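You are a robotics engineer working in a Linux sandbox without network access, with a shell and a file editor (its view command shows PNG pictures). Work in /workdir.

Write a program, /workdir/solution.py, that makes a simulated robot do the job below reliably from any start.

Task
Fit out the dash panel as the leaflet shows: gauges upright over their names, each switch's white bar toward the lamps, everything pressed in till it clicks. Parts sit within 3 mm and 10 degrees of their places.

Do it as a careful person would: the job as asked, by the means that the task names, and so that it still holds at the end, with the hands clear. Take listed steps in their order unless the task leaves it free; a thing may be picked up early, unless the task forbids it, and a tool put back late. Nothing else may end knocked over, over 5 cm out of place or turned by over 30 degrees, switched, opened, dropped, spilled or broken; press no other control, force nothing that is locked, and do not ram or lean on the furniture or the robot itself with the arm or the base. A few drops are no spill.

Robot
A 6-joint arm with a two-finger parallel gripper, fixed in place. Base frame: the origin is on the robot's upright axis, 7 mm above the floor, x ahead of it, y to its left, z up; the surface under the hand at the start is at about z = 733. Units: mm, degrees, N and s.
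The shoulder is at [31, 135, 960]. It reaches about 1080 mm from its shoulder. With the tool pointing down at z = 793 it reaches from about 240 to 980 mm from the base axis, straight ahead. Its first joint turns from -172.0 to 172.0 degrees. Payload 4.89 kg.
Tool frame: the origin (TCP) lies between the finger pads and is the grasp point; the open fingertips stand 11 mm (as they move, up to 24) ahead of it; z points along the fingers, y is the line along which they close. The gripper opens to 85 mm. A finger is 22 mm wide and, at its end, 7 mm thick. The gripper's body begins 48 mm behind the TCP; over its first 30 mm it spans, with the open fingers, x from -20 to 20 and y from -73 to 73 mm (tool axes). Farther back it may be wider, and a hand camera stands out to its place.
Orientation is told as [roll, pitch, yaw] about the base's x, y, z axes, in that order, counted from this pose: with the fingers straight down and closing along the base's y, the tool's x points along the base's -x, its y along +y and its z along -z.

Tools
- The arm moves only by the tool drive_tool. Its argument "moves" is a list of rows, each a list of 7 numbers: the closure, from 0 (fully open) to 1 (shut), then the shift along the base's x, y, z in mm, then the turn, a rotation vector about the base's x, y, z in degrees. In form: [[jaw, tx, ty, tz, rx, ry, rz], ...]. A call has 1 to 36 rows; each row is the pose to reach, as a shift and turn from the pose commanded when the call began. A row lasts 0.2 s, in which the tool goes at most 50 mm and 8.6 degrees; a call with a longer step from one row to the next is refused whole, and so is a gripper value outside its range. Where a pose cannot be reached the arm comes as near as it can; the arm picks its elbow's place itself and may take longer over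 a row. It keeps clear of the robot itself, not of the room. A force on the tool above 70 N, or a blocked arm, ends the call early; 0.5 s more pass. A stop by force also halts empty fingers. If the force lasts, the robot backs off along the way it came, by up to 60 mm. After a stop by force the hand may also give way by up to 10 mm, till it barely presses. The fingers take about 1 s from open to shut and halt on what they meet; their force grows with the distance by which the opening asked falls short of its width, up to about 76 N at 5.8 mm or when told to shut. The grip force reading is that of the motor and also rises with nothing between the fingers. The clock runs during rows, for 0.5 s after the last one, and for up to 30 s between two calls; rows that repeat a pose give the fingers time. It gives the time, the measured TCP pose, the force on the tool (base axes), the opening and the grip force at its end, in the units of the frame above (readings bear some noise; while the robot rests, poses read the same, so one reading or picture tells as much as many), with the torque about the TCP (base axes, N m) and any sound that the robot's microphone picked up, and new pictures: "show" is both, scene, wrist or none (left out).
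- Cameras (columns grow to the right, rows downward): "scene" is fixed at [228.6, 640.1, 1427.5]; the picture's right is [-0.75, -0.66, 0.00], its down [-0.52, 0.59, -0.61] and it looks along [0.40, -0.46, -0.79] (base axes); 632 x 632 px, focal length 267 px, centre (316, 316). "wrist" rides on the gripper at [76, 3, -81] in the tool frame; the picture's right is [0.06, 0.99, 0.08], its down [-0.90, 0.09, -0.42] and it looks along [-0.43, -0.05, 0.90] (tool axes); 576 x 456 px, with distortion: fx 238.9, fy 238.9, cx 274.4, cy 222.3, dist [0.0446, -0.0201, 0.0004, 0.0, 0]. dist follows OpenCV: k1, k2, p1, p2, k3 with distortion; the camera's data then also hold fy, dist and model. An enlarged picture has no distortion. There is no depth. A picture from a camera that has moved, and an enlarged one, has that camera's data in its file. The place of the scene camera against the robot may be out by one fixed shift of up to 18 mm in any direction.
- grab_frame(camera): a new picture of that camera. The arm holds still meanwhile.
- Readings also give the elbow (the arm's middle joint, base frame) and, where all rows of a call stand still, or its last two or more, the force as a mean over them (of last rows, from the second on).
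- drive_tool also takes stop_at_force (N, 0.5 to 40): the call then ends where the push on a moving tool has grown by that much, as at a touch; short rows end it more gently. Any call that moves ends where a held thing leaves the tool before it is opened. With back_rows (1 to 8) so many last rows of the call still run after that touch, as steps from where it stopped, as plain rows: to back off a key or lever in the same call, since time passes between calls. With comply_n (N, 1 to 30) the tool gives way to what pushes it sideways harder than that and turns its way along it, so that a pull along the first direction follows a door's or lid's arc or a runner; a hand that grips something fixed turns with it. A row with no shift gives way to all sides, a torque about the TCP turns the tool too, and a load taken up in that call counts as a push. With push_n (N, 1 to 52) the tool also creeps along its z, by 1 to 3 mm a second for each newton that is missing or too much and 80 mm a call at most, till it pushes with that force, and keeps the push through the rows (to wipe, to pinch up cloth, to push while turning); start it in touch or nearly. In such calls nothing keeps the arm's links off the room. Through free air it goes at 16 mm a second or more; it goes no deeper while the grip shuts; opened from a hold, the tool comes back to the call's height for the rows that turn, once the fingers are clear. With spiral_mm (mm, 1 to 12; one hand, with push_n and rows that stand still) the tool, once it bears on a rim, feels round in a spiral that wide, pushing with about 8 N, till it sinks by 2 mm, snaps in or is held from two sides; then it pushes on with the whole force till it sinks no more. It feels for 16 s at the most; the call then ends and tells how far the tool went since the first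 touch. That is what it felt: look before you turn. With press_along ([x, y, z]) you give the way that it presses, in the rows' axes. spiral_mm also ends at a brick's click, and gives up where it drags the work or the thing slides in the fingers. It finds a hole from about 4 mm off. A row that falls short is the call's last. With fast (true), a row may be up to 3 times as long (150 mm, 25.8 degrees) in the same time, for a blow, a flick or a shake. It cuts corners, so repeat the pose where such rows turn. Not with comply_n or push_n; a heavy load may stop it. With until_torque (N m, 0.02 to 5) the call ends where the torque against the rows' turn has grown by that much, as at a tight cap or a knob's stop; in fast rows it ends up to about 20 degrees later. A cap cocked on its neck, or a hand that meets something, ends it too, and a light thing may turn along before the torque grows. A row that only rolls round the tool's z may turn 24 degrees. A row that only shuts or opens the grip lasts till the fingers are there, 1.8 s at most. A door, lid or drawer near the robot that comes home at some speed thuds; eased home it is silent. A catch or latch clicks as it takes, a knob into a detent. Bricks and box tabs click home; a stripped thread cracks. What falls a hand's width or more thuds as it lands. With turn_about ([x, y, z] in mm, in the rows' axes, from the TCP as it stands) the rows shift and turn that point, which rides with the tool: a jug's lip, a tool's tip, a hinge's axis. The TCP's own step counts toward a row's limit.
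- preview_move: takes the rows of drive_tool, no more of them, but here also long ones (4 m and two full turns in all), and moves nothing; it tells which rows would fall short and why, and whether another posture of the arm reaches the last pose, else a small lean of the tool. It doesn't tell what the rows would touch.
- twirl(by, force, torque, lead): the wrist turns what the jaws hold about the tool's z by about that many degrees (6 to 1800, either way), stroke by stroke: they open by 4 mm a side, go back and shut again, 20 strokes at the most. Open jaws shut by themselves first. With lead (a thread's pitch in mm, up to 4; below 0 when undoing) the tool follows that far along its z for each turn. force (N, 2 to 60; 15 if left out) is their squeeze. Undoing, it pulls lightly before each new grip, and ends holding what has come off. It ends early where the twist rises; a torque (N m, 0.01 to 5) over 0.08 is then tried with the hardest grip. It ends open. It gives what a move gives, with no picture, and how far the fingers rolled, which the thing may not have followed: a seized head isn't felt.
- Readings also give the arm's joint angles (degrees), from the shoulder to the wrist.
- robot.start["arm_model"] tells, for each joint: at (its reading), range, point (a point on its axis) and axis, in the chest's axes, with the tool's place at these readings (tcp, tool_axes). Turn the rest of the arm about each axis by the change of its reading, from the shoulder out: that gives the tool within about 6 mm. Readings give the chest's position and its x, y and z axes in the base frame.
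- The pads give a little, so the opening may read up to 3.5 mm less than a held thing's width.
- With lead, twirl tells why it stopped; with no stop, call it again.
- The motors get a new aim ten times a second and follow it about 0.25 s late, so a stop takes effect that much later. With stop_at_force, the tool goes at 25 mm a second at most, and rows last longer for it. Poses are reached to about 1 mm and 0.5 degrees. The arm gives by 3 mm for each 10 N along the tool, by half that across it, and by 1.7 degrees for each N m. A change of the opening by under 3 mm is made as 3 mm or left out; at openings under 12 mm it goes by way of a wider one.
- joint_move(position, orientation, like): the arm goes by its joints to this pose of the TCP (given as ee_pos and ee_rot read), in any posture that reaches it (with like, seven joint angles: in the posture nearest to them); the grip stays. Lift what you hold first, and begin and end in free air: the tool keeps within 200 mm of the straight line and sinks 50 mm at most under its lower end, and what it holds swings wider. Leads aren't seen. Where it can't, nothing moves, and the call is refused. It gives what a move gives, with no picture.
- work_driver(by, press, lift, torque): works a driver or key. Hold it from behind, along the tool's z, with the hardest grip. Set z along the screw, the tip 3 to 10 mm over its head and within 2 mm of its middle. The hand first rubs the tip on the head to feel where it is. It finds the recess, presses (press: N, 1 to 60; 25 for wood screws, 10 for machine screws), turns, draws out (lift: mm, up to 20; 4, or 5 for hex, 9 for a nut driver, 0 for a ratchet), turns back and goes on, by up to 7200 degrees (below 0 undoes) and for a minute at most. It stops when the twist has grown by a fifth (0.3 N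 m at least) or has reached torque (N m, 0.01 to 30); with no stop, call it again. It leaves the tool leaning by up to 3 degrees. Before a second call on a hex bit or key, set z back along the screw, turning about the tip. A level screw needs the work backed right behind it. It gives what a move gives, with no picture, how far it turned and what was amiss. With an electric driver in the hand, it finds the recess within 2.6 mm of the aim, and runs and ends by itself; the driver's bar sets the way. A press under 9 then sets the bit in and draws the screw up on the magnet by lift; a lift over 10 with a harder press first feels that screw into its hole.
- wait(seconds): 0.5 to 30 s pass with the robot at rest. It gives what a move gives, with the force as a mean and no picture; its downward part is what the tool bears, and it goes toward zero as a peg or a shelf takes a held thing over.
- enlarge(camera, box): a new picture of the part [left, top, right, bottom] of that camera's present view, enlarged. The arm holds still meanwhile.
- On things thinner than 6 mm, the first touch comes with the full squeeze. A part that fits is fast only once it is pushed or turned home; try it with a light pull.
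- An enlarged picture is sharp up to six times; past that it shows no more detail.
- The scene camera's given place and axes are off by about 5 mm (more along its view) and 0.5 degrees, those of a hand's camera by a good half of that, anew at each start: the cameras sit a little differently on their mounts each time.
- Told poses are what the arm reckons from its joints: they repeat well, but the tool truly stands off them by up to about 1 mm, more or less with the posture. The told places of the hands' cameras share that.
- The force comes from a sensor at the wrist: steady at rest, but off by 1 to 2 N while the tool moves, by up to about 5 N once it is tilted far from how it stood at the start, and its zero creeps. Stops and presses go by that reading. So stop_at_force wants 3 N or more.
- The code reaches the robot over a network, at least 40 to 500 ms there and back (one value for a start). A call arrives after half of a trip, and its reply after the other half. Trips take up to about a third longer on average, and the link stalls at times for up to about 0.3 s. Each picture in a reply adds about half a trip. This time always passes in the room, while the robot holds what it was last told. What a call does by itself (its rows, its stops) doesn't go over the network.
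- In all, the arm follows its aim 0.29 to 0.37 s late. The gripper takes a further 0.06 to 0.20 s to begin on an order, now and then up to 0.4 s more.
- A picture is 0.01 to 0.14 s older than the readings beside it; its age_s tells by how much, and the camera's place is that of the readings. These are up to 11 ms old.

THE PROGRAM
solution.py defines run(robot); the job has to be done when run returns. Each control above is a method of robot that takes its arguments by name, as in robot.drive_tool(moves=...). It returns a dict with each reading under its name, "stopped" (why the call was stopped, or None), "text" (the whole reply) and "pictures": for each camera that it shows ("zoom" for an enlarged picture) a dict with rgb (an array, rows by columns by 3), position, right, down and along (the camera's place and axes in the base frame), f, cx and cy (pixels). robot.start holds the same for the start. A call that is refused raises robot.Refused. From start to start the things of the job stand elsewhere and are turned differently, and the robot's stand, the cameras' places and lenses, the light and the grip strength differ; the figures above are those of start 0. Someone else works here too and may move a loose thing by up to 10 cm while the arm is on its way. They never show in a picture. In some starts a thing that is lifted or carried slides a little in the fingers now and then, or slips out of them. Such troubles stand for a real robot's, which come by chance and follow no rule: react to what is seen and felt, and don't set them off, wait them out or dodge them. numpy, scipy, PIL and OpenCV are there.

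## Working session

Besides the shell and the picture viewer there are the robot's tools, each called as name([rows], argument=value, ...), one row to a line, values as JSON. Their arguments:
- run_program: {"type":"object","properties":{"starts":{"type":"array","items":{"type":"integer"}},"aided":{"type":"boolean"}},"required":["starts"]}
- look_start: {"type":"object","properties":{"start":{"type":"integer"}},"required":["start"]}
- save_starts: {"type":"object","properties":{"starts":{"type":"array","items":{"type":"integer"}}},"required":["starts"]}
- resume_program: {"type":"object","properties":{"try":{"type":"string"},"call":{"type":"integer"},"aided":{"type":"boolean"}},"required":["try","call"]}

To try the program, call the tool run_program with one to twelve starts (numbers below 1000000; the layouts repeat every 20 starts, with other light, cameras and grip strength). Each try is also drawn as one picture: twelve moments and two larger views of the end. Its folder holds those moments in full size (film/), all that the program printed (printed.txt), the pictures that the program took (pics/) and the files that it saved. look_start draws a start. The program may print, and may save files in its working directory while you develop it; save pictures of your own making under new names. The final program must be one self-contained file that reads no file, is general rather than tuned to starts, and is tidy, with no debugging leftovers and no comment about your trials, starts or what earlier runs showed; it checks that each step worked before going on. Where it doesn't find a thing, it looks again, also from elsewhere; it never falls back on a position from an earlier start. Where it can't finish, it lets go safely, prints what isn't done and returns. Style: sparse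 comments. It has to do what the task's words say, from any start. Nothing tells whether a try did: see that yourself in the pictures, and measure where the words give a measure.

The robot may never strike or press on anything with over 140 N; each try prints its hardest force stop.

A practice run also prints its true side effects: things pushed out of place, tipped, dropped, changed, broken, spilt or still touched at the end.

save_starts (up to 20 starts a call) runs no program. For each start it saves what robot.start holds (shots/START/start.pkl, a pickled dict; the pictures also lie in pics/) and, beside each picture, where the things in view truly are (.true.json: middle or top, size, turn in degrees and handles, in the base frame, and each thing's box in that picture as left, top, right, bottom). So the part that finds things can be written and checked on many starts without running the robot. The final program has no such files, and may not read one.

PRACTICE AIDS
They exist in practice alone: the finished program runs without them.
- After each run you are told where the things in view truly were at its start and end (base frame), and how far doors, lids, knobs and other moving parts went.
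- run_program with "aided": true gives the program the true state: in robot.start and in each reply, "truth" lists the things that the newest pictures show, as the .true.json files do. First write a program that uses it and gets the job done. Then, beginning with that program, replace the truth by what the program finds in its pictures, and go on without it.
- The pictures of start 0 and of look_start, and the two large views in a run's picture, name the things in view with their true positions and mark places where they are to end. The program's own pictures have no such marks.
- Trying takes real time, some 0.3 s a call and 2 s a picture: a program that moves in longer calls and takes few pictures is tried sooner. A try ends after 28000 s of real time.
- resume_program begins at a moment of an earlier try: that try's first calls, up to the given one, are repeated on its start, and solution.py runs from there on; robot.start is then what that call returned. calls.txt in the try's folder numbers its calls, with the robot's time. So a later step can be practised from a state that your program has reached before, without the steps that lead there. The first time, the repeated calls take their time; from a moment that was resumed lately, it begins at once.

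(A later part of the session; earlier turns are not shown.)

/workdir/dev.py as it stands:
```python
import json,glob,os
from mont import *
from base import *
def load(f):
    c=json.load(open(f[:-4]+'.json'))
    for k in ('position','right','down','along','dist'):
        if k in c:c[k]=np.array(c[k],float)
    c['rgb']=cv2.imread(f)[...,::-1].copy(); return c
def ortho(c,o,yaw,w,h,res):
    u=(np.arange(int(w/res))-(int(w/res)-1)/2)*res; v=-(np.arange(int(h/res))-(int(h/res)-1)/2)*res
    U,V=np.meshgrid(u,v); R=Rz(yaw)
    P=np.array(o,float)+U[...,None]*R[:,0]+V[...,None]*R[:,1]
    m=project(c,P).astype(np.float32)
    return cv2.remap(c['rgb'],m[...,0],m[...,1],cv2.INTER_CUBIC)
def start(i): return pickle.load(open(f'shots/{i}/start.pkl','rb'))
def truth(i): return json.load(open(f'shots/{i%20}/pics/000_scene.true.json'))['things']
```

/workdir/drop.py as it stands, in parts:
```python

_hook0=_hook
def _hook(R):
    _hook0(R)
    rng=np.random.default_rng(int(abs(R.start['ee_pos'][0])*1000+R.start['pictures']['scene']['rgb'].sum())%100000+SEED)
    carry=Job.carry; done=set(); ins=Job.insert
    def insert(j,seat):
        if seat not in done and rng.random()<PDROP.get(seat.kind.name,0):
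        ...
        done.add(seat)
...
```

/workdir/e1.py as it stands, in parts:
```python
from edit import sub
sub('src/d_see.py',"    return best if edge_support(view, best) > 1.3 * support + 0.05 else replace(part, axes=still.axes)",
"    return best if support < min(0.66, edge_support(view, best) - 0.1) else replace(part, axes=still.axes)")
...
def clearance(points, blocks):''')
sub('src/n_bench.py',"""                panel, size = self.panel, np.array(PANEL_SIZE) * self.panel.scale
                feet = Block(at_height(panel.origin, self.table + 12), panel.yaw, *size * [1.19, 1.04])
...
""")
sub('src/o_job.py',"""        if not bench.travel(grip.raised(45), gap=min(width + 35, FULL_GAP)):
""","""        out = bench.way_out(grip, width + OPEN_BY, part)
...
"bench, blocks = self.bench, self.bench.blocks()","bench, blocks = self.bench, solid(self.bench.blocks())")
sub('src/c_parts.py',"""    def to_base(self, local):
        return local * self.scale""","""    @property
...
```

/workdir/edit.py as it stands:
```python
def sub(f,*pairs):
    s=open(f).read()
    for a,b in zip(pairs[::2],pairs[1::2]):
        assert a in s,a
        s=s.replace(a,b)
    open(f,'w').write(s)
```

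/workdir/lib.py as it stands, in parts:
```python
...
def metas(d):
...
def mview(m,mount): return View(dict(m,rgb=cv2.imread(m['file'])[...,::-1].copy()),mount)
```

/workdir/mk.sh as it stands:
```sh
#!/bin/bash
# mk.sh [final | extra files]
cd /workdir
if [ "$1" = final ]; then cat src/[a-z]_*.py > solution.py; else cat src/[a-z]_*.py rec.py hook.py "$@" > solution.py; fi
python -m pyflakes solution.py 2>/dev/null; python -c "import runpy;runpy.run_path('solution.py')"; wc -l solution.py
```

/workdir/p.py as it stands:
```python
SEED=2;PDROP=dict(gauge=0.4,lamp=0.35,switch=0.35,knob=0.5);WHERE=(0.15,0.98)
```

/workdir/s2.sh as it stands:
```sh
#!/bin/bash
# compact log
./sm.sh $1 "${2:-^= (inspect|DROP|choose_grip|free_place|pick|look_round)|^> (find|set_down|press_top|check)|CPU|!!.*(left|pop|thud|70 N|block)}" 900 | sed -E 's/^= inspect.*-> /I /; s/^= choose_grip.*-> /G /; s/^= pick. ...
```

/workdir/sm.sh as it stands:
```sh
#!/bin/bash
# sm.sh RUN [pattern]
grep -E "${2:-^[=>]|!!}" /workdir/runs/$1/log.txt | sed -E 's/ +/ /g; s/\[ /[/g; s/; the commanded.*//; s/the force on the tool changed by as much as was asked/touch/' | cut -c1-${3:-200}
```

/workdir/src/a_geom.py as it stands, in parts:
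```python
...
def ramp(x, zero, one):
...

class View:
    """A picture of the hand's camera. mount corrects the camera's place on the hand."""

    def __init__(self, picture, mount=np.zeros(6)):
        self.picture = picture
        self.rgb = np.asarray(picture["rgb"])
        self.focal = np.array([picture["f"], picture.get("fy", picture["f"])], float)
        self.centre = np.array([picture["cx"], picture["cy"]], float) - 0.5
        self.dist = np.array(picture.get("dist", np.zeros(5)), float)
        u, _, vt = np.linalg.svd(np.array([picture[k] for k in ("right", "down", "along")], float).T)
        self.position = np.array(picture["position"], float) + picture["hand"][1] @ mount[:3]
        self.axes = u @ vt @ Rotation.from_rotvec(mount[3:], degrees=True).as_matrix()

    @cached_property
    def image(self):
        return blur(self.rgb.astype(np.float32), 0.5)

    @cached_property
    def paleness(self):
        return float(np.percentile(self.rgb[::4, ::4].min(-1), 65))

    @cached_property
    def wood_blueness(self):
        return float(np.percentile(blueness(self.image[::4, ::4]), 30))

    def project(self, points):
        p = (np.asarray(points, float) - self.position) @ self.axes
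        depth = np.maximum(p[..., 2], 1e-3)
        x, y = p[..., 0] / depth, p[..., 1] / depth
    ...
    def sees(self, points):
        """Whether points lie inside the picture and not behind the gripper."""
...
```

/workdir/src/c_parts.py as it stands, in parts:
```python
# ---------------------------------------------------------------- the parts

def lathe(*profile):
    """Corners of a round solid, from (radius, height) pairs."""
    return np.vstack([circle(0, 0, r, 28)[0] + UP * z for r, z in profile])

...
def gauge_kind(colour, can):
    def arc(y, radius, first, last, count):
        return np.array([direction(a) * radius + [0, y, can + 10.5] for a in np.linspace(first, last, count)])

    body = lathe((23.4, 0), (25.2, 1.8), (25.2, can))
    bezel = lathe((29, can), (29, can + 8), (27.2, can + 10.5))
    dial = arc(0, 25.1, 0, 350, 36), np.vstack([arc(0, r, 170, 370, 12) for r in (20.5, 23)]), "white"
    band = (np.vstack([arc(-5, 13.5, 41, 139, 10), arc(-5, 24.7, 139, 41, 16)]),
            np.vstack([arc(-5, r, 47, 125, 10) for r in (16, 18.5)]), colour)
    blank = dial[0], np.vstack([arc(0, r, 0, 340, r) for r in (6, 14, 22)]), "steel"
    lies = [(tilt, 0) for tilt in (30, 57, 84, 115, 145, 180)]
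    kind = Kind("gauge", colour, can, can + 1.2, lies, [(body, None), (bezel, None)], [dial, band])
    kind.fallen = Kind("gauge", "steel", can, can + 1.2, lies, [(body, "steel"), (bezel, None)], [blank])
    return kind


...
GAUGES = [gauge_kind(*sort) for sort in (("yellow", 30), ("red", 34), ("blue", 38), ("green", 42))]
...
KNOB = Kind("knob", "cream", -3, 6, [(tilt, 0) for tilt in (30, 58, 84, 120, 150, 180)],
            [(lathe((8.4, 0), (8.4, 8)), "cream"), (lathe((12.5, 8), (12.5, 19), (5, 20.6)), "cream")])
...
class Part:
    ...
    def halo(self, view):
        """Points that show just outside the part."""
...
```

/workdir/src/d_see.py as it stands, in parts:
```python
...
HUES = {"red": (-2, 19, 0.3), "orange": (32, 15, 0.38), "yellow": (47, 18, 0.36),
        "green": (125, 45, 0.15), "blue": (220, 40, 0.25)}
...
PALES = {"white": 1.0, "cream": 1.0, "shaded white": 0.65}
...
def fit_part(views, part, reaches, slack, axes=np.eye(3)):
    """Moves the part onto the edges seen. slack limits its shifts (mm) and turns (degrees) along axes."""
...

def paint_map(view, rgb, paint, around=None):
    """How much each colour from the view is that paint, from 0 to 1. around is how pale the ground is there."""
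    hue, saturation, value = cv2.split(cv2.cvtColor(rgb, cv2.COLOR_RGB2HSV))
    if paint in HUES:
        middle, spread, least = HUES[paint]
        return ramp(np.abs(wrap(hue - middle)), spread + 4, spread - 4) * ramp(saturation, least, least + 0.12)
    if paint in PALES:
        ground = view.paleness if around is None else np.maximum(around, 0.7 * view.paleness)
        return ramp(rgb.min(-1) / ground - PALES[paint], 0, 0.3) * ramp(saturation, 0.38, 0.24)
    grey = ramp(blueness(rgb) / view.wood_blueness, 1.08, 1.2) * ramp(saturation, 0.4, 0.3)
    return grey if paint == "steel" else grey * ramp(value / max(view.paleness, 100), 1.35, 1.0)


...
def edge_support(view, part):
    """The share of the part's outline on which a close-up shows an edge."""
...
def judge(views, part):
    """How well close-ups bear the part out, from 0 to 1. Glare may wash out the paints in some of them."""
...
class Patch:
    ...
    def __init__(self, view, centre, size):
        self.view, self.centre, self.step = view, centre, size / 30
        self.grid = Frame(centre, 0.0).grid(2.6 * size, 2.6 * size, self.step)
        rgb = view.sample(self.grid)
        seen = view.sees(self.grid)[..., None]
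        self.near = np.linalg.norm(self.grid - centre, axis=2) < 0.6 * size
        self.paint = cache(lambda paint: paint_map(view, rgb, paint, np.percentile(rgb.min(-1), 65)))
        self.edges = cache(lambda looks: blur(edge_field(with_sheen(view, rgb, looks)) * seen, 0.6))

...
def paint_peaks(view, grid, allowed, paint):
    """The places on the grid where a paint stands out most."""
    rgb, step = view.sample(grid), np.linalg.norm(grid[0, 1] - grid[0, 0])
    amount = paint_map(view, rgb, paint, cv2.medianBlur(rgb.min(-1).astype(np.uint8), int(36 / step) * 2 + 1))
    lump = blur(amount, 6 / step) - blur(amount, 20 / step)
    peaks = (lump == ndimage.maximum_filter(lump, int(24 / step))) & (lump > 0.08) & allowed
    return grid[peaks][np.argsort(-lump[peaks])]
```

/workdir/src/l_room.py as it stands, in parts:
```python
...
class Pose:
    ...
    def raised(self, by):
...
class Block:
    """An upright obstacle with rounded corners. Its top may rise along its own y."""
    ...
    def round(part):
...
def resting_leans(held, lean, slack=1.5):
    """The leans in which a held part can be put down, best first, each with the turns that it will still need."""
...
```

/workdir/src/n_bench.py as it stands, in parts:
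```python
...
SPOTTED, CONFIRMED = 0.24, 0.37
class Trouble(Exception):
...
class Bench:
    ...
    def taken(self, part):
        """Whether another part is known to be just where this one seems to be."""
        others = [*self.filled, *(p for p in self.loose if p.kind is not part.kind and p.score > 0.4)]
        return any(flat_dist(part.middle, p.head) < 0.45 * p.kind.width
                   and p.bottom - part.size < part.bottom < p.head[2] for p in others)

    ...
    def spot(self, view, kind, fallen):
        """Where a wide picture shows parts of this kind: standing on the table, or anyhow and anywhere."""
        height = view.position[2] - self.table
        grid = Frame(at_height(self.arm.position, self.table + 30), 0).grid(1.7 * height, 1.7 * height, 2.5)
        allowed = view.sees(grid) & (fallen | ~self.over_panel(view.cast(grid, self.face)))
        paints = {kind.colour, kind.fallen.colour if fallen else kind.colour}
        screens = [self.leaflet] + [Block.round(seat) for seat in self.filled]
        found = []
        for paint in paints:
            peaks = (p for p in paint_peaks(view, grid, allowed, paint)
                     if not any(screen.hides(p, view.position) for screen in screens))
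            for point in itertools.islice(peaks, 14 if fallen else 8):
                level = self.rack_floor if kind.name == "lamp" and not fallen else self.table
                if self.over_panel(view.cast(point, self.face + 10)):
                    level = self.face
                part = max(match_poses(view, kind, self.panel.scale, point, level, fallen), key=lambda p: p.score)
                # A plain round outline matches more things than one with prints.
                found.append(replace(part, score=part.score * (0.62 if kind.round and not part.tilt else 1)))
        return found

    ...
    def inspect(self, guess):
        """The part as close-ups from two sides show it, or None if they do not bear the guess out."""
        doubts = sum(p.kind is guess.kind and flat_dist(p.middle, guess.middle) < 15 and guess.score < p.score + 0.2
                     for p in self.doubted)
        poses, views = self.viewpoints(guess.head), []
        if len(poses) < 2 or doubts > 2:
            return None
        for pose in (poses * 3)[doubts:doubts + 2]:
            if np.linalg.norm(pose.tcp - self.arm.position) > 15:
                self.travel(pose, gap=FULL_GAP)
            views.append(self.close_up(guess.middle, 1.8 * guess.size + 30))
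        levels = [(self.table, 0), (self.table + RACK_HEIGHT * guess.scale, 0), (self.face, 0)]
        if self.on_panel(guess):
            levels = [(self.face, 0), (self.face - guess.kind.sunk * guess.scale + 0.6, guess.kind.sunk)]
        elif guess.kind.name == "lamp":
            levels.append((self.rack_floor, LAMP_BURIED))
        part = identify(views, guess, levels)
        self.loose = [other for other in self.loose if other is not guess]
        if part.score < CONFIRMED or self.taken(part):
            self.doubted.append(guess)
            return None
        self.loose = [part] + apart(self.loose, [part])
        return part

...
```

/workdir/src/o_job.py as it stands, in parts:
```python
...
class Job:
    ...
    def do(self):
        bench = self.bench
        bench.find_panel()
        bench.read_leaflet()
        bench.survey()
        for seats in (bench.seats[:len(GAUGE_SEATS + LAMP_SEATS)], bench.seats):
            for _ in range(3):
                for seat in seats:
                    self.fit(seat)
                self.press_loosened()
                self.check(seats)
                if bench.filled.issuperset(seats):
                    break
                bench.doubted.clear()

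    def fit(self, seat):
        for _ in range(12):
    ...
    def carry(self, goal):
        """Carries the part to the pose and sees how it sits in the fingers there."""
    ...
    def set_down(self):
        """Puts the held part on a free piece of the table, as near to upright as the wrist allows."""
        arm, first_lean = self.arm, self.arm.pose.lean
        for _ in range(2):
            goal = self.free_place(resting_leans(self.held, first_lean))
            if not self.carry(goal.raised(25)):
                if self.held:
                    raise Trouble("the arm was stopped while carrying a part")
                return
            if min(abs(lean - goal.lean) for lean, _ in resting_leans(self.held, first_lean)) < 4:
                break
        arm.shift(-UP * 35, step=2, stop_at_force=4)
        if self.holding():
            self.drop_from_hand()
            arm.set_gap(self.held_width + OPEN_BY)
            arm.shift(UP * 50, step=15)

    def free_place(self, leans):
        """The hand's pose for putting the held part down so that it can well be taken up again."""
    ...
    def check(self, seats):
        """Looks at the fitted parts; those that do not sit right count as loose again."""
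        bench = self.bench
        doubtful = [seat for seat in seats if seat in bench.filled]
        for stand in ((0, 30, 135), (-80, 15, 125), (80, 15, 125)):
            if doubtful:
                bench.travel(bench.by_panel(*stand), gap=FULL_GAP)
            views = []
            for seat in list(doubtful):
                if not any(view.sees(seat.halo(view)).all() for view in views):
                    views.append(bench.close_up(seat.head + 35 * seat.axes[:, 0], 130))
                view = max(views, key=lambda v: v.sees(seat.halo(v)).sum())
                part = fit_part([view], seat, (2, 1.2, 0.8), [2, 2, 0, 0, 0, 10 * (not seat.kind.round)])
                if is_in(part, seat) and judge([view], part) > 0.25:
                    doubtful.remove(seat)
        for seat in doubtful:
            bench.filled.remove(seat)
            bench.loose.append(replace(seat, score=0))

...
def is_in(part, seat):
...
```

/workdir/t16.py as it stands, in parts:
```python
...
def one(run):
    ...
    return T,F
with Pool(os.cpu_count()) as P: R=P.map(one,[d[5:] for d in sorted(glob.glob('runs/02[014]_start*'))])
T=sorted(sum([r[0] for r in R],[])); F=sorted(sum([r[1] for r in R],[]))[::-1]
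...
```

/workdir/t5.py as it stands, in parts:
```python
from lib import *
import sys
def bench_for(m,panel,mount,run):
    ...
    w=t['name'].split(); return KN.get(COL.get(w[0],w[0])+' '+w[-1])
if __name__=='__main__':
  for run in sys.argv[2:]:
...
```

View /workdir/v/a.png

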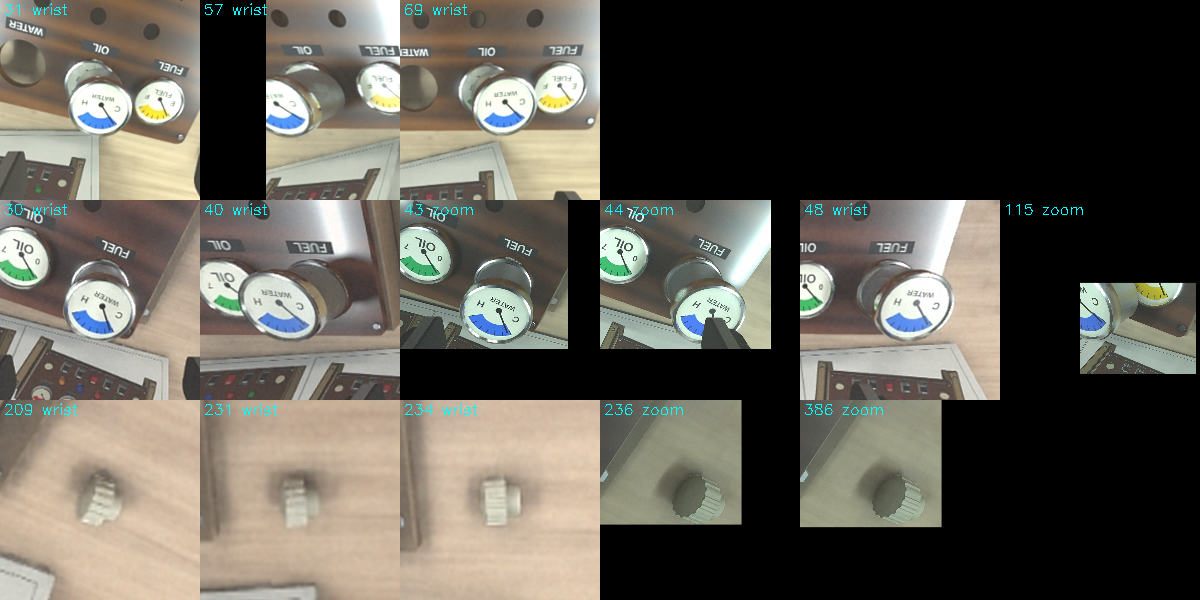

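```bash
cd /workdir && rm -rf src_old && cp -r src src_old && python - <<'E'
from edit import sub
sub('src/a_geom.py','''    @cached_property
    def paleness(self):
        return float(np.percentile(self.rgb[::4, ::4].min(-1), 65))
''','''    @cached_property
    def ground(self):
        return ground_colour(self.image[::4, ::4])

    @property
    def paleness(self):
        return float(self.ground.min())
''','''class View:''','''def ground_colour(rgb):
    return np.percentile(rgb, 65, axis=(0, 1)).astype(np.float32)


class View:''')
sub('src/d_see.py','''def paint_map(view, rgb, paint, around=None):
    """How much each colour from the view is that paint, from 0 to 1. around is how pale the ground is there."""''',
'''def paint_map(view, rgb, paint, ground=None):
    """How much each colour from the view is that paint, from 0 to 1. ground is the colour round about."""''',
'''        ground = view.paleness if around is None else np.maximum(around, 0.7 * view.paleness)
        return ramp(rgb.min(-1) / ground - PALES[paint], 0, 0.3) * ramp(saturation, 0.38, 0.24)
''','''        ground = view.ground if ground is None else ground
        bright = rgb.min(-1) / np.maximum(ground.min(-1), 0.7 * view.paleness + 1)
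        amount = ramp(bright - PALES[paint], 0, 0.3)
        if paint == "cream":
            # In the shade, cream is no brighter than pale wood, but still cooler.
            tint = (rgb + 1) / (ground + 1)
            cool = ramp(tint[..., 2] / tint[..., 0], 1.08, 1.15) * ramp(ground.min(-1), 60, 75)
            amount = np.maximum(amount, cool * ramp(bright, 0.7, 0.9))
        return amount * ramp(saturation, 0.38, 0.24)
''','np.percentile(rgb.min(-1), 65)))','ground_colour(rgb)))',
'''    amount = paint_map(view, rgb, paint, cv2.medianBlur(rgb.min(-1).astype(np.uint8), int(36 / step) * 2 + 1))
''','''    ground = cv2.medianBlur(rgb.astype(np.uint8), int(36 / step) * 2 + 1).astype(np.float32)
    amount = paint_map(view, rgb, paint, ground)
''')
sub('src/n_bench.py','''        """Whether another part is known to be just where this one seems to be."""
''','''        """Whether another part, known to be just there, may have been taken for this one."""
        if part.looks in GAUGES and part.score > 0.5:
            return False
''','''        screens = [self.leaflet] + [Block.round(seat) for seat in self.filled]
        found = []
        for paint in paints:
''','''        found = []
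        for paint in paints:
            alike = [seat for seat in self.filled if paint not in HUES or paint == seat.kind.colour]
            screens = [self.leaflet] + [Block.round(seat) for seat in alike]
''','''            levels = [(self.face, 0), (self.face - guess.kind.sunk * guess.scale + 0.6, guess.kind.sunk)]
''','''            levels = [(self.face, 0), (self.face + BEZEL_HEIGHT * guess.scale, 0),
                      (self.face - guess.kind.sunk * guess.scale + 0.6, guess.kind.sunk)]
''')
sub('src/c_parts.py','can + 10.5] for a in np.linspace(first, last, count)])','top] for a in np.linspace(first, last, count)])',
'''    body = lathe((23.4, 0)''','''    top = can + BEZEL_HEIGHT
    body = lathe((23.4, 0)''','(27.2, can + 10.5))','(27.2, top))',
'''# ---------------------------------------------------------------- the parts
''','''# ---------------------------------------------------------------- the parts

BEZEL_HEIGHT = 10.5

''')
sub('src/o_job.py','''        for _ in range(2):
            goal = self.free_place(resting_leans(self.held, first_lean))
            if not self.carry(goal.raised(25)):
                if self.held:
                    raise Trouble("the arm was stopped while carrying a part")
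                return
            if min(abs(lean - goal.lean) for lean, _ in resting_leans(self.held, first_lean)) < 4:
                break
''','''        for _ in range(3):
            goal = self.free_place(resting_leans(self.held, first_lean))
            arrived = self.carry(goal.raised(25))
            if not self.held:
                return
            if arrived and min(abs(lean - goal.lean) for lean, _ in resting_leans(self.held, first_lean)) < 4:
                break
        if not arrived:
            raise Trouble("the arm was stopped while carrying a part")
''')
E
sed -i 's/02\[014\]_start/02[01456]_start/' t16.py; for k in knob switch; do for s in src_old src; do echo $k $s; python t16.py /workdir/$s $k | cut -c1-200; done; done; python t20.py 026_start54 'blue gauge' 026_start51 'blue gauge' 026_start51 'cream knob'
```

```text
knob src_old
112 med 0.49 low ['0.14@51/8', '0.21@44/8', '0.23@29/8', '0.24@44/7', '0.24@44/8', '0.24@54/8', '0.26@38/8', '0.26@40/9', '0.27@18/8', '0.28@32/8', '0.28@51/7', '0.29@29/7', '0.29@30/8', '0.29@51/9', 
false ['0.16@42/9', '0.16@22/9', '0.15@31/9', '0.13@53/9', '0.13@44/9', '0.13@42/9', '0.13@28/8', '0.13@24/9']
knob src
112 med 0.51 low ['0.23@51/8', '0.25@29/8', '0.27@44/8', '0.3@30/8', '0.3@38/8', '0.31@32/8', '0.31@51/7', '0.32@24/8', '0.32@29/7', '0.33@44/8', '0.34@18/8', '0.34@54/8', '0.34@54/9', '0.35@30/8', '0
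false ['0.25@23/8', '0.24@34/8', '0.23@50/9', '0.23@46/8', '0.23@46/8', '0.23@33/8', '0.23@30/8', '0.23@28/7']
switch src_old
304 med 0.52 low ['0.37@43/8', '0.38@44/8', '0.38@47/7', '0.38@49/8', '0.39@29/8', '0.39@32/8', '0.39@47/8', '0.4@23/8', '0.4@27/8', '0.4@27/8', '0.4@27/8', '0.4@29/8', '0.4@42/8', '0.41@20/8', '0.41@
false ['0.15@37/8', '0.15@24/8', '0.14@53/8', '0.14@51/10', '0.14@43/8', '0.14@40/8', '0.14@38/8', '0.14@24/8']
switch src
304 med 0.52 low ['0.37@43/8', '0.38@44/8', '0.38@47/7', '0.38@49/8', '0.39@29/8', '0.39@32/8', '0.39@47/8', '0.4@23/8', '0.4@27/8', '0.4@27/8', '0.4@27/8', '0.4@29/8', '0.4@42/8', '0.41@20/8', '0.41@
false ['0.15@37/8', '0.15@24/8', '0.14@51/10', '0.14@43/8', '0.14@40/8', '0.14@38/8', '0.14@24/8', '0.14@18/8']
54 31 blue gauge 0 [-50.  53.  35.] *0.74/t0 0.20/t30T 0.16/t145 0.16/t84 0.16/t84 0.12/t57
54 57 blue gauge 0 [-50.  53.  35.] 0.66/t30T 0.35/t115 0.29/t57T 0.29/t115 0.22/t115 0.20/t84
54 69 blue gauge 0 [-50.  53.  35.] *0.72/t0 0.41/t145T 0.23/t57T 0.21/t57 0.18/t57 0.16/t84
51 30 blue gauge 0 [-119.   51.   35.] *0.72/t0 0.19/t57T 0.11/t115 0.09/t115 0.05/t84
51 40 blue gauge 0 [-119.   51.   35.] *0.70/t0 0.28/t30T 0.25/t115 0.14/t84 0.12/t115 0.11/t145
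51 48 blue gauge 0 [-119.   51.   35.] *0.68/t0 0.31/t57 0.28/t30T 0.13/t115 0.11/t84 0.10/t115
51 209 cream knob 81 [-249.   68.  -54.] 0.27/t58 0.16/t30 0.15/t58 *0.15/t150 0.15/t84 0.09/t84
51 231 cream knob 81 [-249.   68.  -54.] 0.27/t120 *0.21/t84 0.11/t58 0.09/t150 0.09/t30 0.07/t30
51 234 cream knob 81 [-249.   68.  -54.] *0.28/t84 0.21/t30 0.17/t120 0.13/t30 0.11/t58 0.09/t58
```

```bash
cd /workdir && python - <<'E'
from edit import sub
sub('src/d_see.py','''            tint = (rgb + 1) / (ground + 1)
            cool = ramp(tint[..., 2] / tint[..., 0], 1.08, 1.15) * ramp(ground.min(-1), 60, 75)
            amount = np.maximum(amount, cool * ramp(bright, 0.7, 0.9))
''','''            tint = (rgb + 1) / (ground + 1)
            cool = ramp(np.abs(tint[..., 2] / tint[..., 0] - 1.26), 0.19, 0.12)
            amount = np.maximum(amount, cool * ramp(bright, 0.7, 0.9))
''')
E
python t16.py /workdir/src knob | cut -c1-200; python t20.py 026_start51 'cream knob'; R="016_start11 016_start12 017_start13 025_start48 026_start51 026_start53"; (K=knob python t13.py /workdir/src_old $R > v/k_old.txt &  K=knob python t13.py /workdir/src $R > v/k_new.txt; wait); paste v/k_old.txt <(cut -d' ' -f5- v/k_new.txt) | sed 's/cream knob //' | awk '!/FALSE/ || /s0\.[2-9]/'
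```

```text
112 med 0.51 low ['0.25@51/8', '0.26@29/8', '0.27@44/8', '0.3@38/8', '0.31@30/8', '0.32@24/8', '0.32@32/8', '0.33@29/7', '0.34@18/8', '0.35@30/8', '0.35@44/8', '0.35@51/7', '0.35@54/8', '0.35@54/9', '
false ['0.21@34/7', '0.2@34/8', '0.2@15/8', '0.18@35/8', '0.16@42/9', '0.15@15/8', '0.15@15/7', '0.14@50/8']
51 209 cream knob 81 [-249.   68.  -54.] 0.27/t58 *0.17/t30 0.16/t30 0.16/t84 0.15/t58 0.09/t84
51 231 cream knob 81 [-249.   68.  -54.] 0.27/t120 *0.23/t84 0.11/t58 0.09/t120 0.09/t30 0.07/t30
51 234 cream knob 81 [-249.   68.  -54.] *0.35/t84 0.21/t30 0.18/t120 0.13/t30 0.11/t58 0.09/t58
11 794 s0.83 t80  true t81 e1	s0.85 t80  true t81 e1
11 800 s0.82 t79  true t81 e1	s0.86 t79  true t81 e1
12 398 s0.35 t116  FALSE	s0.35 t118  FALSE
12 408 s0.32 t0  FALSE	s0.35 t52  FALSE
12 410 s0.26 t63  FALSE	s0.25 t155  FALSE
12 417 s0.10 t60  true t0 e20	s0.19 t86  true t0 e39
12 427 s0.32 t118  FALSE	s0.33 t114  FALSE
12 431 s0.21 t61  FALSE	s0.21 t61  FALSE
12 465 s0.06 t88  FALSE	s0.20 t26  FALSE
12 509 s0.27 t52  FALSE	s0.28 t124  FALSE
13 269 s0.59 t178  true t180 e1	s0.74 t178  true t180 e1
13 274 s0.67 t178  true t180 e1	s0.81 t178  true t180 e1
13 299 s0.70 t79  true t81 e1	s0.89 t79  true t81 e1
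48 356 s0.75 t178  true t180 e1	s0.83 t178  true t180 e1
48 361 s0.88 t81  true t81 e1	s0.93 t81  true t81 e1
48 366 s0.93 t60  true t63 e0	s0.94 t60  true t63 e0
51 206 s0.50 t0  true t0 e1	s0.80 t0  true t0 e1
51 211 s0.08 t0 taken FALSE	s0.33 t0 taken FALSE
51 216 s0.39 t0  true t0 e1	s0.85 t0  true t0 e1
51 225 s0.08 t88  FALSE	s0.25 t109  FALSE
51 238 s0.26 t45 taken true t0 e8	s0.23 t45 taken true t0 e8
53 125 s0.05 t0  FALSE	s0.30 t159 taken FALSE
53 127 s0.12 t28  FALSE	s0.20 t120  FALSE
53 129 s0.07 t116  true t0 e37	s0.13 t32  true t0 e35
53 134 s0.25 t148  FALSE	s0.31 t70  FALSE
53 136 s0.19 t82  FALSE	s0.29 t59  FALSE
53 151 s0.84 t152  true t152 e1	s0.81 t152  true t152 e1
53 156 s0.57 t75  true t81 e1	s0.85 t77  true t81 e1
```

```bash
cd /workdir && cat > t21.py <<'E'
# best judge score of each fitted part over the recorded check pictures
import sys
SRC=sys.argv[1]
exec(open('lib.py').read().replace('/workdir/src',SRC)); exec(open('t5.py').read().replace('from lib import *','').split("if __name__")[0])
import collections
D=collections.defaultdict(list)
for d in sorted(glob.glob('runs/024_start*')):
    run=d[5:]; M,panel,mount=metas(run); b=bench_for(M[-1],panel,mount,run)
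    last=list(itertools.takewhile(lambda m:'check' in m['who'],M[::-1])); V=[mview(m,mount) for m in last]
    for s in b.seats:
        D[str(s.kind) if s.kind.name in('switch','knob') else s.kind.name].append(round(float(max(judge([v],fit_part([v],s,(2,1.2,.8),[2,2,0,0,0,10*(not s.kind.round)])) for v in V if v.sees(s.halo(v)).mean()>.7)),2))
for k,v in D.items(): print(k,sorted(v)[:6],np.median(v))
E
python t21.py /workdir/src_old; python t21.py /workdir/src
```

```text
gauge [0.68, 0.7, 0.73, 0.73, 0.74, 0.74] 0.785
lamp [0.7, 0.71, 0.73, 0.74, 0.74, 0.74] 0.89
black switch [0.38, 0.39, 0.43, 0.45, 0.46, 0.47] 0.635
red switch [0.8, 0.84, 0.92, 0.93, 0.93, 0.94] 0.94
cream knob [0.27, 0.27, 0.3, 0.31, 0.37, 0.45] 0.64
gauge [0.68, 0.7, 0.73, 0.73, 0.74, 0.74] 0.785
lamp [0.7, 0.71, 0.73, 0.74, 0.74, 0.74] 0.89
black switch [0.38, 0.39, 0.43, 0.44, 0.46, 0.47] 0.63
red switch [0.8, 0.84, 0.92, 0.93, 0.93, 0.94] 0.94
cream knob [0.25, 0.28, 0.31, 0.36, 0.4, 0.54] 0.64
```

```bash
cd /workdir && cat > t22.py <<'E'
from t5 import *
full=[];empty=[]
for d in sorted(glob.glob('runs/024_start*')):
    run=d[5:]; M,panel,mount=metas(run); b=bench_for(M[-1],panel,mount,run)
    last=list(itertools.takewhile(lambda m:'check' in m['who'],M[::-1]))
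    for ms,out in ((last,full),([m for m in M[:8] if 'measure' in m['who']]+[m for m in M[:-len(last)] if 'check' in m['who']],empty)):
        V=[mview(m,mount) for m in ms]
        for s in b.seats[-2:]:
            out+=[round(edge_support(v,fit_part([v],s,(2,1.2,.8),[2,2,0,0,0,0])),2) for v in V if v.sees(s.halo(v)).all()]
print(sorted(full)[:10],len(full),sorted(empty)[-10:],len(empty))
E
python t22.py
```

```text
[0.84, 0.85, 0.87, 0.87, 0.88, 0.9, 0.9, 0.9, 0.91, 0.91] 30 [0.55, 0.56, 0.56, 0.59, 0.6, 0.6, 0.61, 0.61, 0.61, 0.62] 64
```

```bash
cd /workdir && rm -rf src_old && python - <<'E'
from edit import sub
sub('src/o_job.py','''                if is_in(part, seat) and judge([view], part) > 0.25:
''','''                # Glare on the panel may be as pale as a knob, so a clear outline will do for one.
                clear = judge([view], part) > 0.25 or (seat.kind is KNOB and edge_support(view, part) > 0.78)
                if clear and is_in(part, seat):
''')
sub('src/n_bench.py','''        if part.score < CONFIRMED or self.taken(part):''','''        if part.score < CONFIRMED + 0.08 * (part.kind is KNOB) or self.taken(part):''')
E
cat res.sh; grep -nE 'STATE|= DROP' runs/026_start54/log.txt | cut -c1-60 | sed -n 1,9p;  grep -E -A6 '= DROP' runs/026_start51/log.txt | grep -E 'STATE|DROP' | cut -c1-60
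```

```text
#!/bin/bash
# res.sh RUN CALL [extra]: builds a solution that continues from that state
cd /workdir
python - "$1" "$2" <<'PY'
import pickle,sys
s=pickle.load(open(f'runs/{sys.argv[1]}/states.pkl','rb'))[int(sys.argv[2])]
open('x2.py','w').write(f'''
_S=pickle.loads({pickle.dumps(s)!r})
_hook1=_hook
def _hook(R):
    _hook1(R)
    def fp(b):
        _restore(R.job,_S); pickle.dump((b.panel.origin,b.panel.yaw,b.panel.scale,b.mount),open('cal.pkl','wb'))
    Bench.find_panel=fp; Bench.read_leaflet=Bench.survey=lambda b:None
''')
PY
./mk.sh x2.py $3 $4
33:STATE 25
77:STATE 57
100:= DROP 9 23 [-248.    0.   59.] <green gauge [780.9 366.
103:STATE 72
151:STATE 108
174:= DROP 14 18 [ 3. 49. 84.] <blue gauge [800.9 127.9 847.
177:STATE 123
347:STATE 235
373:= DROP 7 26 [-194.   59.   69.] <red gauge [832.4 310.6 
= DROP 16 25 [-72.  54.  81.] <blue gauge [777.3 241.2 861. 
STATE 110
= DROP 22 25 [ 98. -12.  53.] <orange lamp [696.9  65.2 842.
STATE 287
= DROP 13 17 [-164.  -51.   54.] <cream knob [671.6 344.5 85
STATE 673
```

```bash
cd /workdir && awk 'length>120{print FILENAME": "FNR}' src/*.py; ./mk.sh p.py drop.py
```

```text
1760 solution.py
```

run_program(starts=[51,54,55,56], aided=true)

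```text
start 51: the program ran to its end; ended at 1058 s after 605 calls; force stops 0; side effects: none; picture: runs/027_start51/film.png
truly, at the start (base frame, mm): fuel gauge middle [687.0, 431.0, 765.0], turned -51.0 degrees; oil gauge middle [779.0, 424.0, 771.0], turned -132.0 degrees; water gauge middle [829.0, 502.0, 769.0], turned -122.0 degrees; volts gauge middle [709.0, 511.0, 767.0], turned -107.0 degrees; green warning lamp middle [835.0, -218.0, 771.0], turned 6.0 degrees; red warning lamp middle [806.0, -117.0, 771.0], turned -113.0 degrees; blue warning lamp middle [820.0, -167.0, 771.0], turned 1.0 degrees; black rocker switch middle [534.0, -12.0, 761.0], turned -61.0 degrees; black rocker switch middle [534.0, 425.0, 761.0], turned -136.0 degrees; red rocker switch middle [499.0, -157.0, 761.0], turned 64.0 degrees; black rocker switch middle [591.0, -81.0, 761.0], turned -61.0 degrees; black rocker switch middle [565.0, -268.0, 761.0], turned 108.0 degrees; cream knob middle [643.0, -98.0, 755.0], turned -104.0 degrees; cream knob middle [631.0, 509.0, 755.0], turned -106.0 degrees; lamp block middle [828.0, -193.0, 754.0], turned -74.0 degrees
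truly, at the end (base frame, mm): fuel gauge middle [775.0, 289.0, 803.0], turned -93.0 degrees; oil gauge middle [771.0, 206.0, 797.0], turned -93.0 degrees; water gauge middle [766.0, 124.0, 799.0], turned -94.0 degrees; volts gauge middle [762.0, 42.0, 801.0], turned -93.0 degrees; green warning lamp middle [701.0, 258.0, 811.0], turned 32.0 degrees; red warning lamp middle [697.0, 199.0, 811.0], turned -87.0 degrees; blue warning lamp middle [694.0, 140.0, 811.0], turned 15.0 degrees; orange warning lamp middle [691.0, 81.0, 811.0], turned -169.0 degrees; black rocker switch middle [642.0, 123.0, 811.0], turned -93.0 degrees; black rocker switch middle [648.0, 221.0, 811.0], turned -93.0 degrees; red rocker switch middle [645.0, 172.0, 811.0], turned -93.0 degrees; black rocker switch middle [640.0, 75.0, 811.0], turned -93.0 degrees; black rocker switch middle [650.0, 269.0, 811.0], turned -94.0 degrees; cream knob middle [661.0, 321.0, 828.0], turned -87.0 degrees; cream knob middle [644.0, 22.0, 828.0], turned 42.0 degrees; leaflet middle [984.0, 211.0, 882.0], turned -89.0 degrees
The panel is fitted out and every part clicked.

start 54: the program ran to its end; ended at 456 s after 220 calls; force stops 0; side effects: none; picture: runs/027_start54/film.png
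truly, at the start (base frame, mm): fuel gauge middle [930.0, 487.0, 761.0], turned -75.0 degrees; oil gauge middle [760.0, 523.0, 767.0], turned -96.0 degrees; water gauge middle [787.0, 376.0, 765.0], turned -98.0 degrees; volts gauge middle [908.0, 393.0, 763.0], turned -113.0 degrees; green warning lamp middle [753.0, -169.0, 767.0], turned -67.0 degrees; red warning lamp middle [761.0, -123.0, 767.0], turned -37.0 degrees; blue warning lamp middle [746.0, -216.0, 767.0], turned 25.0 degrees; orange warning lamp middle [738.0, -262.0, 767.0], turned -114.0 degrees; black rocker switch middle [691.0, -94.0, 758.0], turned -84.0 degrees; black rocker switch middle [641.0, 344.0, 758.0], turned 87.0 degrees; red rocker switch middle [663.0, -158.0, 758.0], turned 55.0 degrees; black rocker switch middle [610.0, -54.0, 758.0], turned -87.0 degrees; black rocker switch middle [540.0, -47.0, 758.0], turned -60.0 degrees; cream knob middle [625.0, -250.0, 752.0], turned -127.0 degrees; cream knob middle [712.0, 373.0, 752.0], turned -85.0 degrees; lamp block middle [750.0, -193.0, 752.0], turned -99.0 degrees
truly, at the end (base frame, mm): fuel gauge middle [815.0, 240.0, 795.0], turned -94.0 degrees; oil gauge middle [807.0, 167.0, 790.0], turned -96.0 degrees; water gauge middle [799.0, 95.0, 792.0], turned -96.0 degrees; volts gauge middle [595.0, 474.0, 763.0], turned -98.0 degrees; green warning lamp middle [753.0, -169.0, 767.0], turned -67.0 degrees; red warning lamp middle [761.0, -123.0, 767.0], turned -37.0 degrees; blue warning lamp middle [746.0, -216.0, 767.0], turned 25.0 degrees; orange warning lamp middle [738.0, -262.0, 767.0], turned -114.0 degrees; black rocker switch middle [691.0, -94.0, 758.0], turned -84.0 degrees; black rocker switch middle [641.0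, 344.0, 758.0], turned 87.0 degrees; red rocker switch middle [663.0, -158.0, 758.0], turned 55.0 degrees; black rocker switch middle [610.0, -54.0, 758.0], turned -87.0 degrees; black rocker switch middle [540.0, -47.0, 758.0], turned -60.0 degrees; cream knob middle [625.0, -250.0, 752.0], turned -127.0 degrees; cream knob middle [709.0, 373.0, 752.0], turned -88.0 degrees; leaflet middle [1026.0, -6.0, 878.0], turned -82.0 degrees
Not done: row 1 steps farther than a row can; nothing moved; the red gauge for place 4 is not fitted; the green lamp for place 5 is not fitted; the red lamp for place 6 is not fitted; the blue lamp for place 7 is not fitted; the orange lamp for place 8 is not fitted; the black switch for place 9 is not fitted; the black switch for place 10 is not fitted; the red switch for place 11 is not fitted; the black switch for place 12 is not fitted; the black switch for place 13 is not fitted; the cream knob for place 14 is not fitted; the cream knob for place 15 is not fitted.

start 55: the program ran to its end; ended at 1267 s after 631 calls; force stops 0; side effects: none; picture: runs/027_start55/film.png
truly, at the start (base frame, mm): fuel gauge middle [683.0, 604.0, 752.0], turned -49.0 degrees; oil gauge middle [810.0, 481.0, 758.0], turned -147.0 degrees; water gauge middle [866.0, 552.0, 756.0], turned -91.0 degrees; volts gauge middle [731.0, 462.0, 754.0], turned -102.0 degrees; green warning lamp middle [767.0, -130.0, 758.0], turned 2.0 degrees; red warning lamp middle [765.0, -178.0, 758.0], turned 151.0 degrees; blue warning lamp middle [768.0, -81.0, 758.0], turned -36.0 degrees; orange warning lamp middle [764.0, -227.0, 758.0], turned -22.0 degrees; black rocker switch middle [700.0, -38.0, 749.0], turned -83.0 degrees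; black rocker switch middle [693.0, -87.0, 749.0], turned -78.0 degrees; red rocker switch middle [684.0, -189.0, 749.0], turned -59.0 degrees; black rocker switch middle [608.0, -31.0, 749.0], turned -10.0 degrees; black rocker switch middle [566.0, -163.0, 749.0], turned -134.0 degrees; cream knob middle [666.0, 443.0, 743.0], turned -106.0 degrees; cream knob middle [601.0, 523.0, 743.0], turned -58.0 degrees
truly, at the end (base frame, mm): fuel gauge middle [774.0, 311.0, 787.0], turned -90.0 degrees; oil gauge middle [774.0, 235.0, 782.0], turned -90.0 degrees; water gauge middle [773.0, 160.0, 783.0], turned -89.0 degrees; volts gauge middle [773.0, 84.0, 785.0], turned -90.0 degrees; green warning lamp middle [707.0, 279.0, 795.0], turned -66.0 degrees; red warning lamp middle [706.0, 225.0, 795.0], turned -173.0 degrees; blue warning lamp middle [706.0, 171.0, 795.0], turned -16.0 degrees; orange warning lamp middle [706.0, 116.0, 795.0], turned 99.0 degrees; black rocker switch middle [660.0, 243.0, 795.0], turned -90.0 degrees; black rocker switch middle [660.0, 153.0, 795.0], turned -90.0 degrees; red rocker switch middle [660.0, 198.0, 795.0], turned -90.0 degrees; black rocker switch middle [659.0, 109.0, 795.0], turned -90.0 degrees; black rocker switch middle [660.0, 287.0, 795.0], turned -90.0 degrees; cream knob middle [666.0, 60.0, 810.0], turned -24.0 degrees; cream knob middle [667.0, 336.0, 810.0], turned -79.0 degrees; leaflet middle [1003.0, 121.0, 866.0], turned -75.0 degrees
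The panel is fitted out and every part clicked.

start 56: the program ran to its end; ended at 1536 s after 780 calls; force stops 0; side effects: none; picture: runs/027_start56/film.png
truly, at the start (base frame, mm): fuel gauge middle [758.0, 506.0, 763.0], turned -63.0 degrees; oil gauge middle [925.0, 332.0, 769.0], turned -95.0 degrees; water gauge middle [743.0, 420.0, 767.0], turned -77.0 degrees; volts gauge middle [875.0, 489.0, 765.0], turned -110.0 degrees; blue warning lamp middle [789.0, -222.0, 769.0], turned 176.0 degrees; orange warning lamp middle [776.0, -270.0, 769.0], turned -172.0 degrees; black rocker switch middle [607.0, -31.0, 760.0], turned -73.0 degrees; black rocker switch middle [725.0, -143.0, 760.0], turned -101.0 degrees; red rocker switch middle [575.0, -184.0, 760.0], turned -69.0 degrees; black rocker switch middle [646.0, -135.0, 760.0], turned -61.0 degrees; black rocker switch middle [640.0, -272.0, 760.0], turned -104.0 degrees; cream knob middle [645.0, 407.0, 754.0], turned -94.0 degrees; cream knob middle [592.0, 463.0, 754.0], turned -91.0 degrees; lamp block middle [795.0, -199.0, 753.0], turned -105.0 degrees
truly, at the end (base frame, mm): fuel gauge middle [821.0, 236.0, 799.0], turned -97.0 degrees; oil gauge middle [812.0, 160.0, 793.0], turned -95.0 degrees; water gauge middle [803.0, 83.0, 795.0], turned -97.0 degrees; volts gauge middle [794.0, 6.0, 797.0], turned -96.0 degrees; red warning lamp middle [743.0, 157.0, 807.0], turned 173.0 degrees; blue warning lamp middle [737.0, 102.0, 807.0], turned -130.0 degrees; orange warning lamp middle [730.0, 47.0, 807.0], turned 82.0 degrees; black rocker switch middle [682.0, 44.0, 806.0], turned -97.0 degrees; black rocker switch middle [698.0, 180.0, 806.0], turned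 -97.0 degrees; red rocker switch middle [693.0, 135.0, 806.0], turned -96.0 degrees; black rocker switch middle [703.0, 225.0, 806.0], turned -96.0 degrees; black rocker switch middle [688.0, 89.0, 806.0], turned -97.0 degrees; cream knob middle [684.0, -6.0, 822.0], turned -121.0 degrees; cream knob middle [716.0, 273.0, 822.0], turned -118.0 degrees; leaflet middle [1034.0, 26.0, 867.0], turned -74.0 degrees; lamp block middle [795.0, -199.0, 753.0], turned -105.0 degrees
Not done: the green lamp for place 5 is not fitted.
```

```bash
cd /workdir; grep -c '= DROP' runs/027_*/log.txt; ./s2.sh 027_start54 '^= (inspect|DROP|pick|free_place)|^> (check)|!!.*(left|pop|thud|70 N|block)' 130 | tail -9;  grep -vE '^= choose_grip' runs/027_start54/log.txt | tail -12 | sed -E 's/ +/ /g' | cut -c1-190 | head -10; tail -6 runs/027_start54/calls.txt | cut -c1-200
```

```text
runs/027_start51/log.txt:4
runs/027_start54/log.txt:3
runs/027_start55/log.txt:6
runs/027_start56/log.txt:7
I <906 391 762] y-114 t0 s0.76 | err [-1.4 -1.4 -0.2] y-113 t0>
P False
I <827 369 762] y-113 t0 s0.75 | err [-0.4 -1.6 -0.2] y-114 t0>
P True
= DROP 6 23 [-157 50. 77.] <818 277 844] y-102 t0 s0.75 | err [72.6 -98.8 76.1] y137 t85>
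I <746 375 768] y75 t85 s0.69 | err [-0. -0.9 0.1] y137 t85>
P True
= free_place -> Pose([752 470 785] y160 l-56)
= free_place -> Pose([766 459 789] y300 l-47)
= follow_slide <red gauge [762.3 467. 787.7] y-20 t0 s0.69 | err [-0.7 -0. -0.3] y-10 t1> -199.83 -> <red gauge [765.6 466.1 786. ] y-12 t10 s0.69 | err [ 2.6 -0.9 -2. ] y-10 t1>
= free_place -> Pose([766.6 459. 789.4] y300 l-47)
 # 212 441.6 move<carry<set_down [597.7, 481.3, 812.1] [0.0, 52.2, 72.6] F [0.4, 1.4, -1.9] g 53.6 34.9 !!out of reach, approached as far as the arm can: row 23 (row 23: joint 3 at its end (
> withdraw 
 # 213 443.8 shift<withdraw [597.8, 481.3, 792.7] [0.0, 52.2, 72.7] F [1.1, 1.5, -0.8] g 53.6 34.7 !!stopped in row 6: the force on the tool changed by as much as was asked; the commanded po
 # 214 445.5 set_gap<let_go<withdraw [597.8, 481.3, 792.8] [0.0, 52.2, 72.7] F [0.86, 1.23, -1.0] g 61.6 0.0
 # 215 447.1 shift<let_go<withdraw [597.3, 480.7, 832.5] [-0.1, 52.0, 72.7] F [1.2, 1.1, -1.5] g 61.6 0.0
 # 216 448.2 move<travel<withdraw [596.6, 479.6, 843.5] [-0.1, 52.0, 72.7] F [0.9, 1.0, -1.2] g 61.6 0.1 !!out of reach, approached as far as the arm can: row 1 (row 1: joint 3 at its end (1
 # 217 450.5 move<travel<withdraw [596.0, 480.2, 898.3] [-0.1, -0.1, 72.6] F [0.6, -0.5, -0.1] g 61.6 0.1
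 # 218 453.9 move<travel<withdraw [676.0, 143.8, 1004.0] [0.3, 0.0, -6.1] F [0.9, 0.0, -0.1] g 61.6 0.0
214 445.5 s drive_tool
215 447.1 s drive_tool
216 448.2 s drive_tool
217 450.5 s drive_tool
218 453.9 s drive_tool
219 455.6 s drive_tool
```

```bash
cd /workdir && ./s2.sh 027_start56 '^= (inspect|DROP|pick)|^> (check|find)|!!.*(left|pop|thud|70 N|block)' 130 | uniq -c | grep -A5 -E 'find green lamp' | head -14;  python t20.py 027_start56 'green lamp'
```

```text
      1 > find green lamp
      1 I <801 -174 768] y0 t0 s0.79 | err [0.1 0.6 -0.2] y151 t0>
      1 P True
      1 = DROP 24 25 [-83. -20. 56.] <748 211 835] y54 t0 s0.79 | err [-0.1 -0. -0.1] y-156 t1>
      1 > find green lamp
      5 I None
      1 #156 heard: thud
      1 I None
      1 > find red lamp
      1 I <813 -126 768] y0 t0 s0.84 | err [-0.3 0.2 -0.2] y-92 t0>
--
      1 > find green lamp
      1 I <1064 -405 753] y-18 t79 s0.85 | err [0.2 0. -0.5] y60 t81>
      1 > check [<820 236 798] y-97 t0 s0.00
56 41 green lamp 0 [-374. -106.   86.] 0.45/t145 0.28/t55 0.24/t55
56 48 green lamp 4 [281.  61. 167.] 0.38/t55 0.20/t55 0.18/t28
56 62 green lamp 81 [499. 368. -55.] 
```

```bash
cd /workdir && grep -B5 -A62 '= DROP 24 25' runs/027_start56/log.txt | grep -vE '# pic|^= (identify|choose_grip|look_round|inspect)|STATE' | sed -E 's/ +/ /g' | cut -c1-200 | head -32
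```

```text
 # 124 221.1 move<pick [800.9, -173.9, 823.2] [-0.2, -0.1, -60.0] F [-0.2, 0.6, -0.4] g 20.8 74.4
= pick <green lamp [ 801.1 -174.4 768.8] y0 t0 s0.79 | err [ 0.1 0.6 -0.2] y151 t0> Pose([ 801.1 -174.4 796.1] y300 l0) -> True
 # 125 227.5 insert<handle [748.8, 211.0, 863.0] [0.2, 0.0, -6.5] F [0.06, 0.33, -0.23] g 29.1 0.0
 # 126 230.2 insert<handle [748.8, 211.0, 863.0] [0.2, 0.0, -6.5] F [0.06, 0.15, -0.16] g 20.8 74.8
= DROP 24 25 [-83. -20. 56.] <green lamp [748.9 211. 835.9] y54 t0 s0.79 | err [-0.1 -0. -0.1] y-156 t1>
> set_down 
= free_place -> Pose([733.1 431.7 788. ] y20 l-0)
 # 127 234.4 move<carry<set_down [732.8, 432.0, 812.7] [0.2, 0.3, 19.9] F [0.1, 0.1, 0.2] g 20.8 74.5
= follow_slide <green lamp [732.8 432. 785.6] y80 t0 s0.79 | err [-0.2 0. -0.4] y-130 t1> 19.90 -> <green lamp [732.8 432. 785.6] y80 t0 s0.79 | err [-0.2 0. -0.4] y-130 t1>
 # 129 238.2 shift<set_down<handle [733.1, 431.8, 788.3] [0.2, 0.3, 19.8] F [0.3, 0.6, 0.4] g 20.8 74.7 !!stopped in row 16: the force on the tool changed by as much as was asked; the commanded pose n
 # 130 239.5 set_gap<set_down<handle [733.1, 431.8, 788.3] [0.2, 0.3, 19.8] F [0.24, 0.58, 0.18] g 34.4 0.1
 # 131 241.0 shift<set_down<handle [733.3, 431.9, 837.8] [0.2, 0.3, 19.8] F [-0.2, 0.3, -0.1] g 34.4 0.0
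> find green lamp
 # 132 242.8 move<travel<find [713.2, 477.8, 907.3] [-0.2, -0.2, 30.6] F [0.6, 0.4, -0.1] g 85.2 0.2
 # 134 246.7 move<travel<inspect [698.2, 594.2, 938.0] [-0.2, -19.8, 37.2] F [1.1, 1.5, -0.2] g 85.2 0.0
 # 136 248.5 move<travel<inspect [759.1, 514.2, 937.9] [0.4, -20.2, 37.0] F [1.1, 1.9, -0.1] g 85.2 0.0
 # 138 251.2 move<travel<inspect [702.7, 621.0, 937.8] [-0.2, -19.9, 38.6] F [1.6, 1.6, -0.6] g 85.2 0.1
 # 140 253.0 move<travel<inspect [765.3, 541.4, 938.6] [-0.1, -19.9, 38.6] F [1.2, 2.2, -0.3] g 85.2 0.0
 # 142 256.4 move<travel<inspect [747.4, 628.8, 937.3] [0.1, -20.3, 37.1] F [1.0, 1.5, -0.5] g 85.2 0.0
 # 144 259.1 move<travel<inspect [806.7, 550.8, 938.1] [-0.1, -19.8, 37.1] F [1.3, 1.9, -0.7] g 85.2 0.1
 # 146 264.6 move<travel<find [782.9, -188.5, 988.2] [0.1, -0.2, -6.3] F [0.4, 1.0, 0.4] g 85.2 0.1
 # 148 269.2 move<travel<inspect [928.2, -63.5, 907.0] [0.2, 0.1, -7.3] F [0.6, 0.6, -0.1] g 85.2 0.0
 # 150 271.0 move<travel<inspect [915.4, -164.2, 907.3] [-0.1, 0.2, -7.3] F [0.3, 0.3, 0.1] g 85.2 0.1
 # 152 274.6 move<travel<inspect [940.9, -76.4, 937.4] [-0.2, -20.0, -7.2] F [1.8, 1.4, -0.6] g 85.2 0.1
 # 154 277.3 move<travel<inspect [926.3, -174.1, 938.6] [0.1, -20.3, -7.8] F [2.1, 2.3, -0.4] g 85.2 0.0
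 # 156 280.9 move<travel<inspect [931.6, -42.0, 938.4] [0.1, -19.7, -5.7] F [1.8, 1.4, -0.6] g 85.2 0.0 !!heard: thud
 # 158 283.5 move<travel<inspect [922.0, -138.7, 937.9] [-0.3, -20.1, -5.6] F [2.1, 1.7, -0.7] g 85.2 0.1
 # 160 287.2 move<travel<find [593.6, -166.6, 988.2] [0.2, 0.0, -6.4] F [0.6, 1.0, -0.3] g 85.2 0.3
 # 162 292.2 move<travel<find [662.7, 430.2, 987.8] [0.1, 0.1, -6.3] F [0.5, 0.6, -0.5] g 85.2 0.0
 # 164 295.1 move<travel<find [834.2, 399.5, 987.6] [-0.2, -0.3, -6.8] F [0.4, 1.0, 0.0] g 85.2 0.0
 # 166 298.5 move<travel<find [589.3, 146.4, 988.2] [0.2, 0.2, -6.7] F [0.5, 0.9, -0.1] g 85.2 0.0
```

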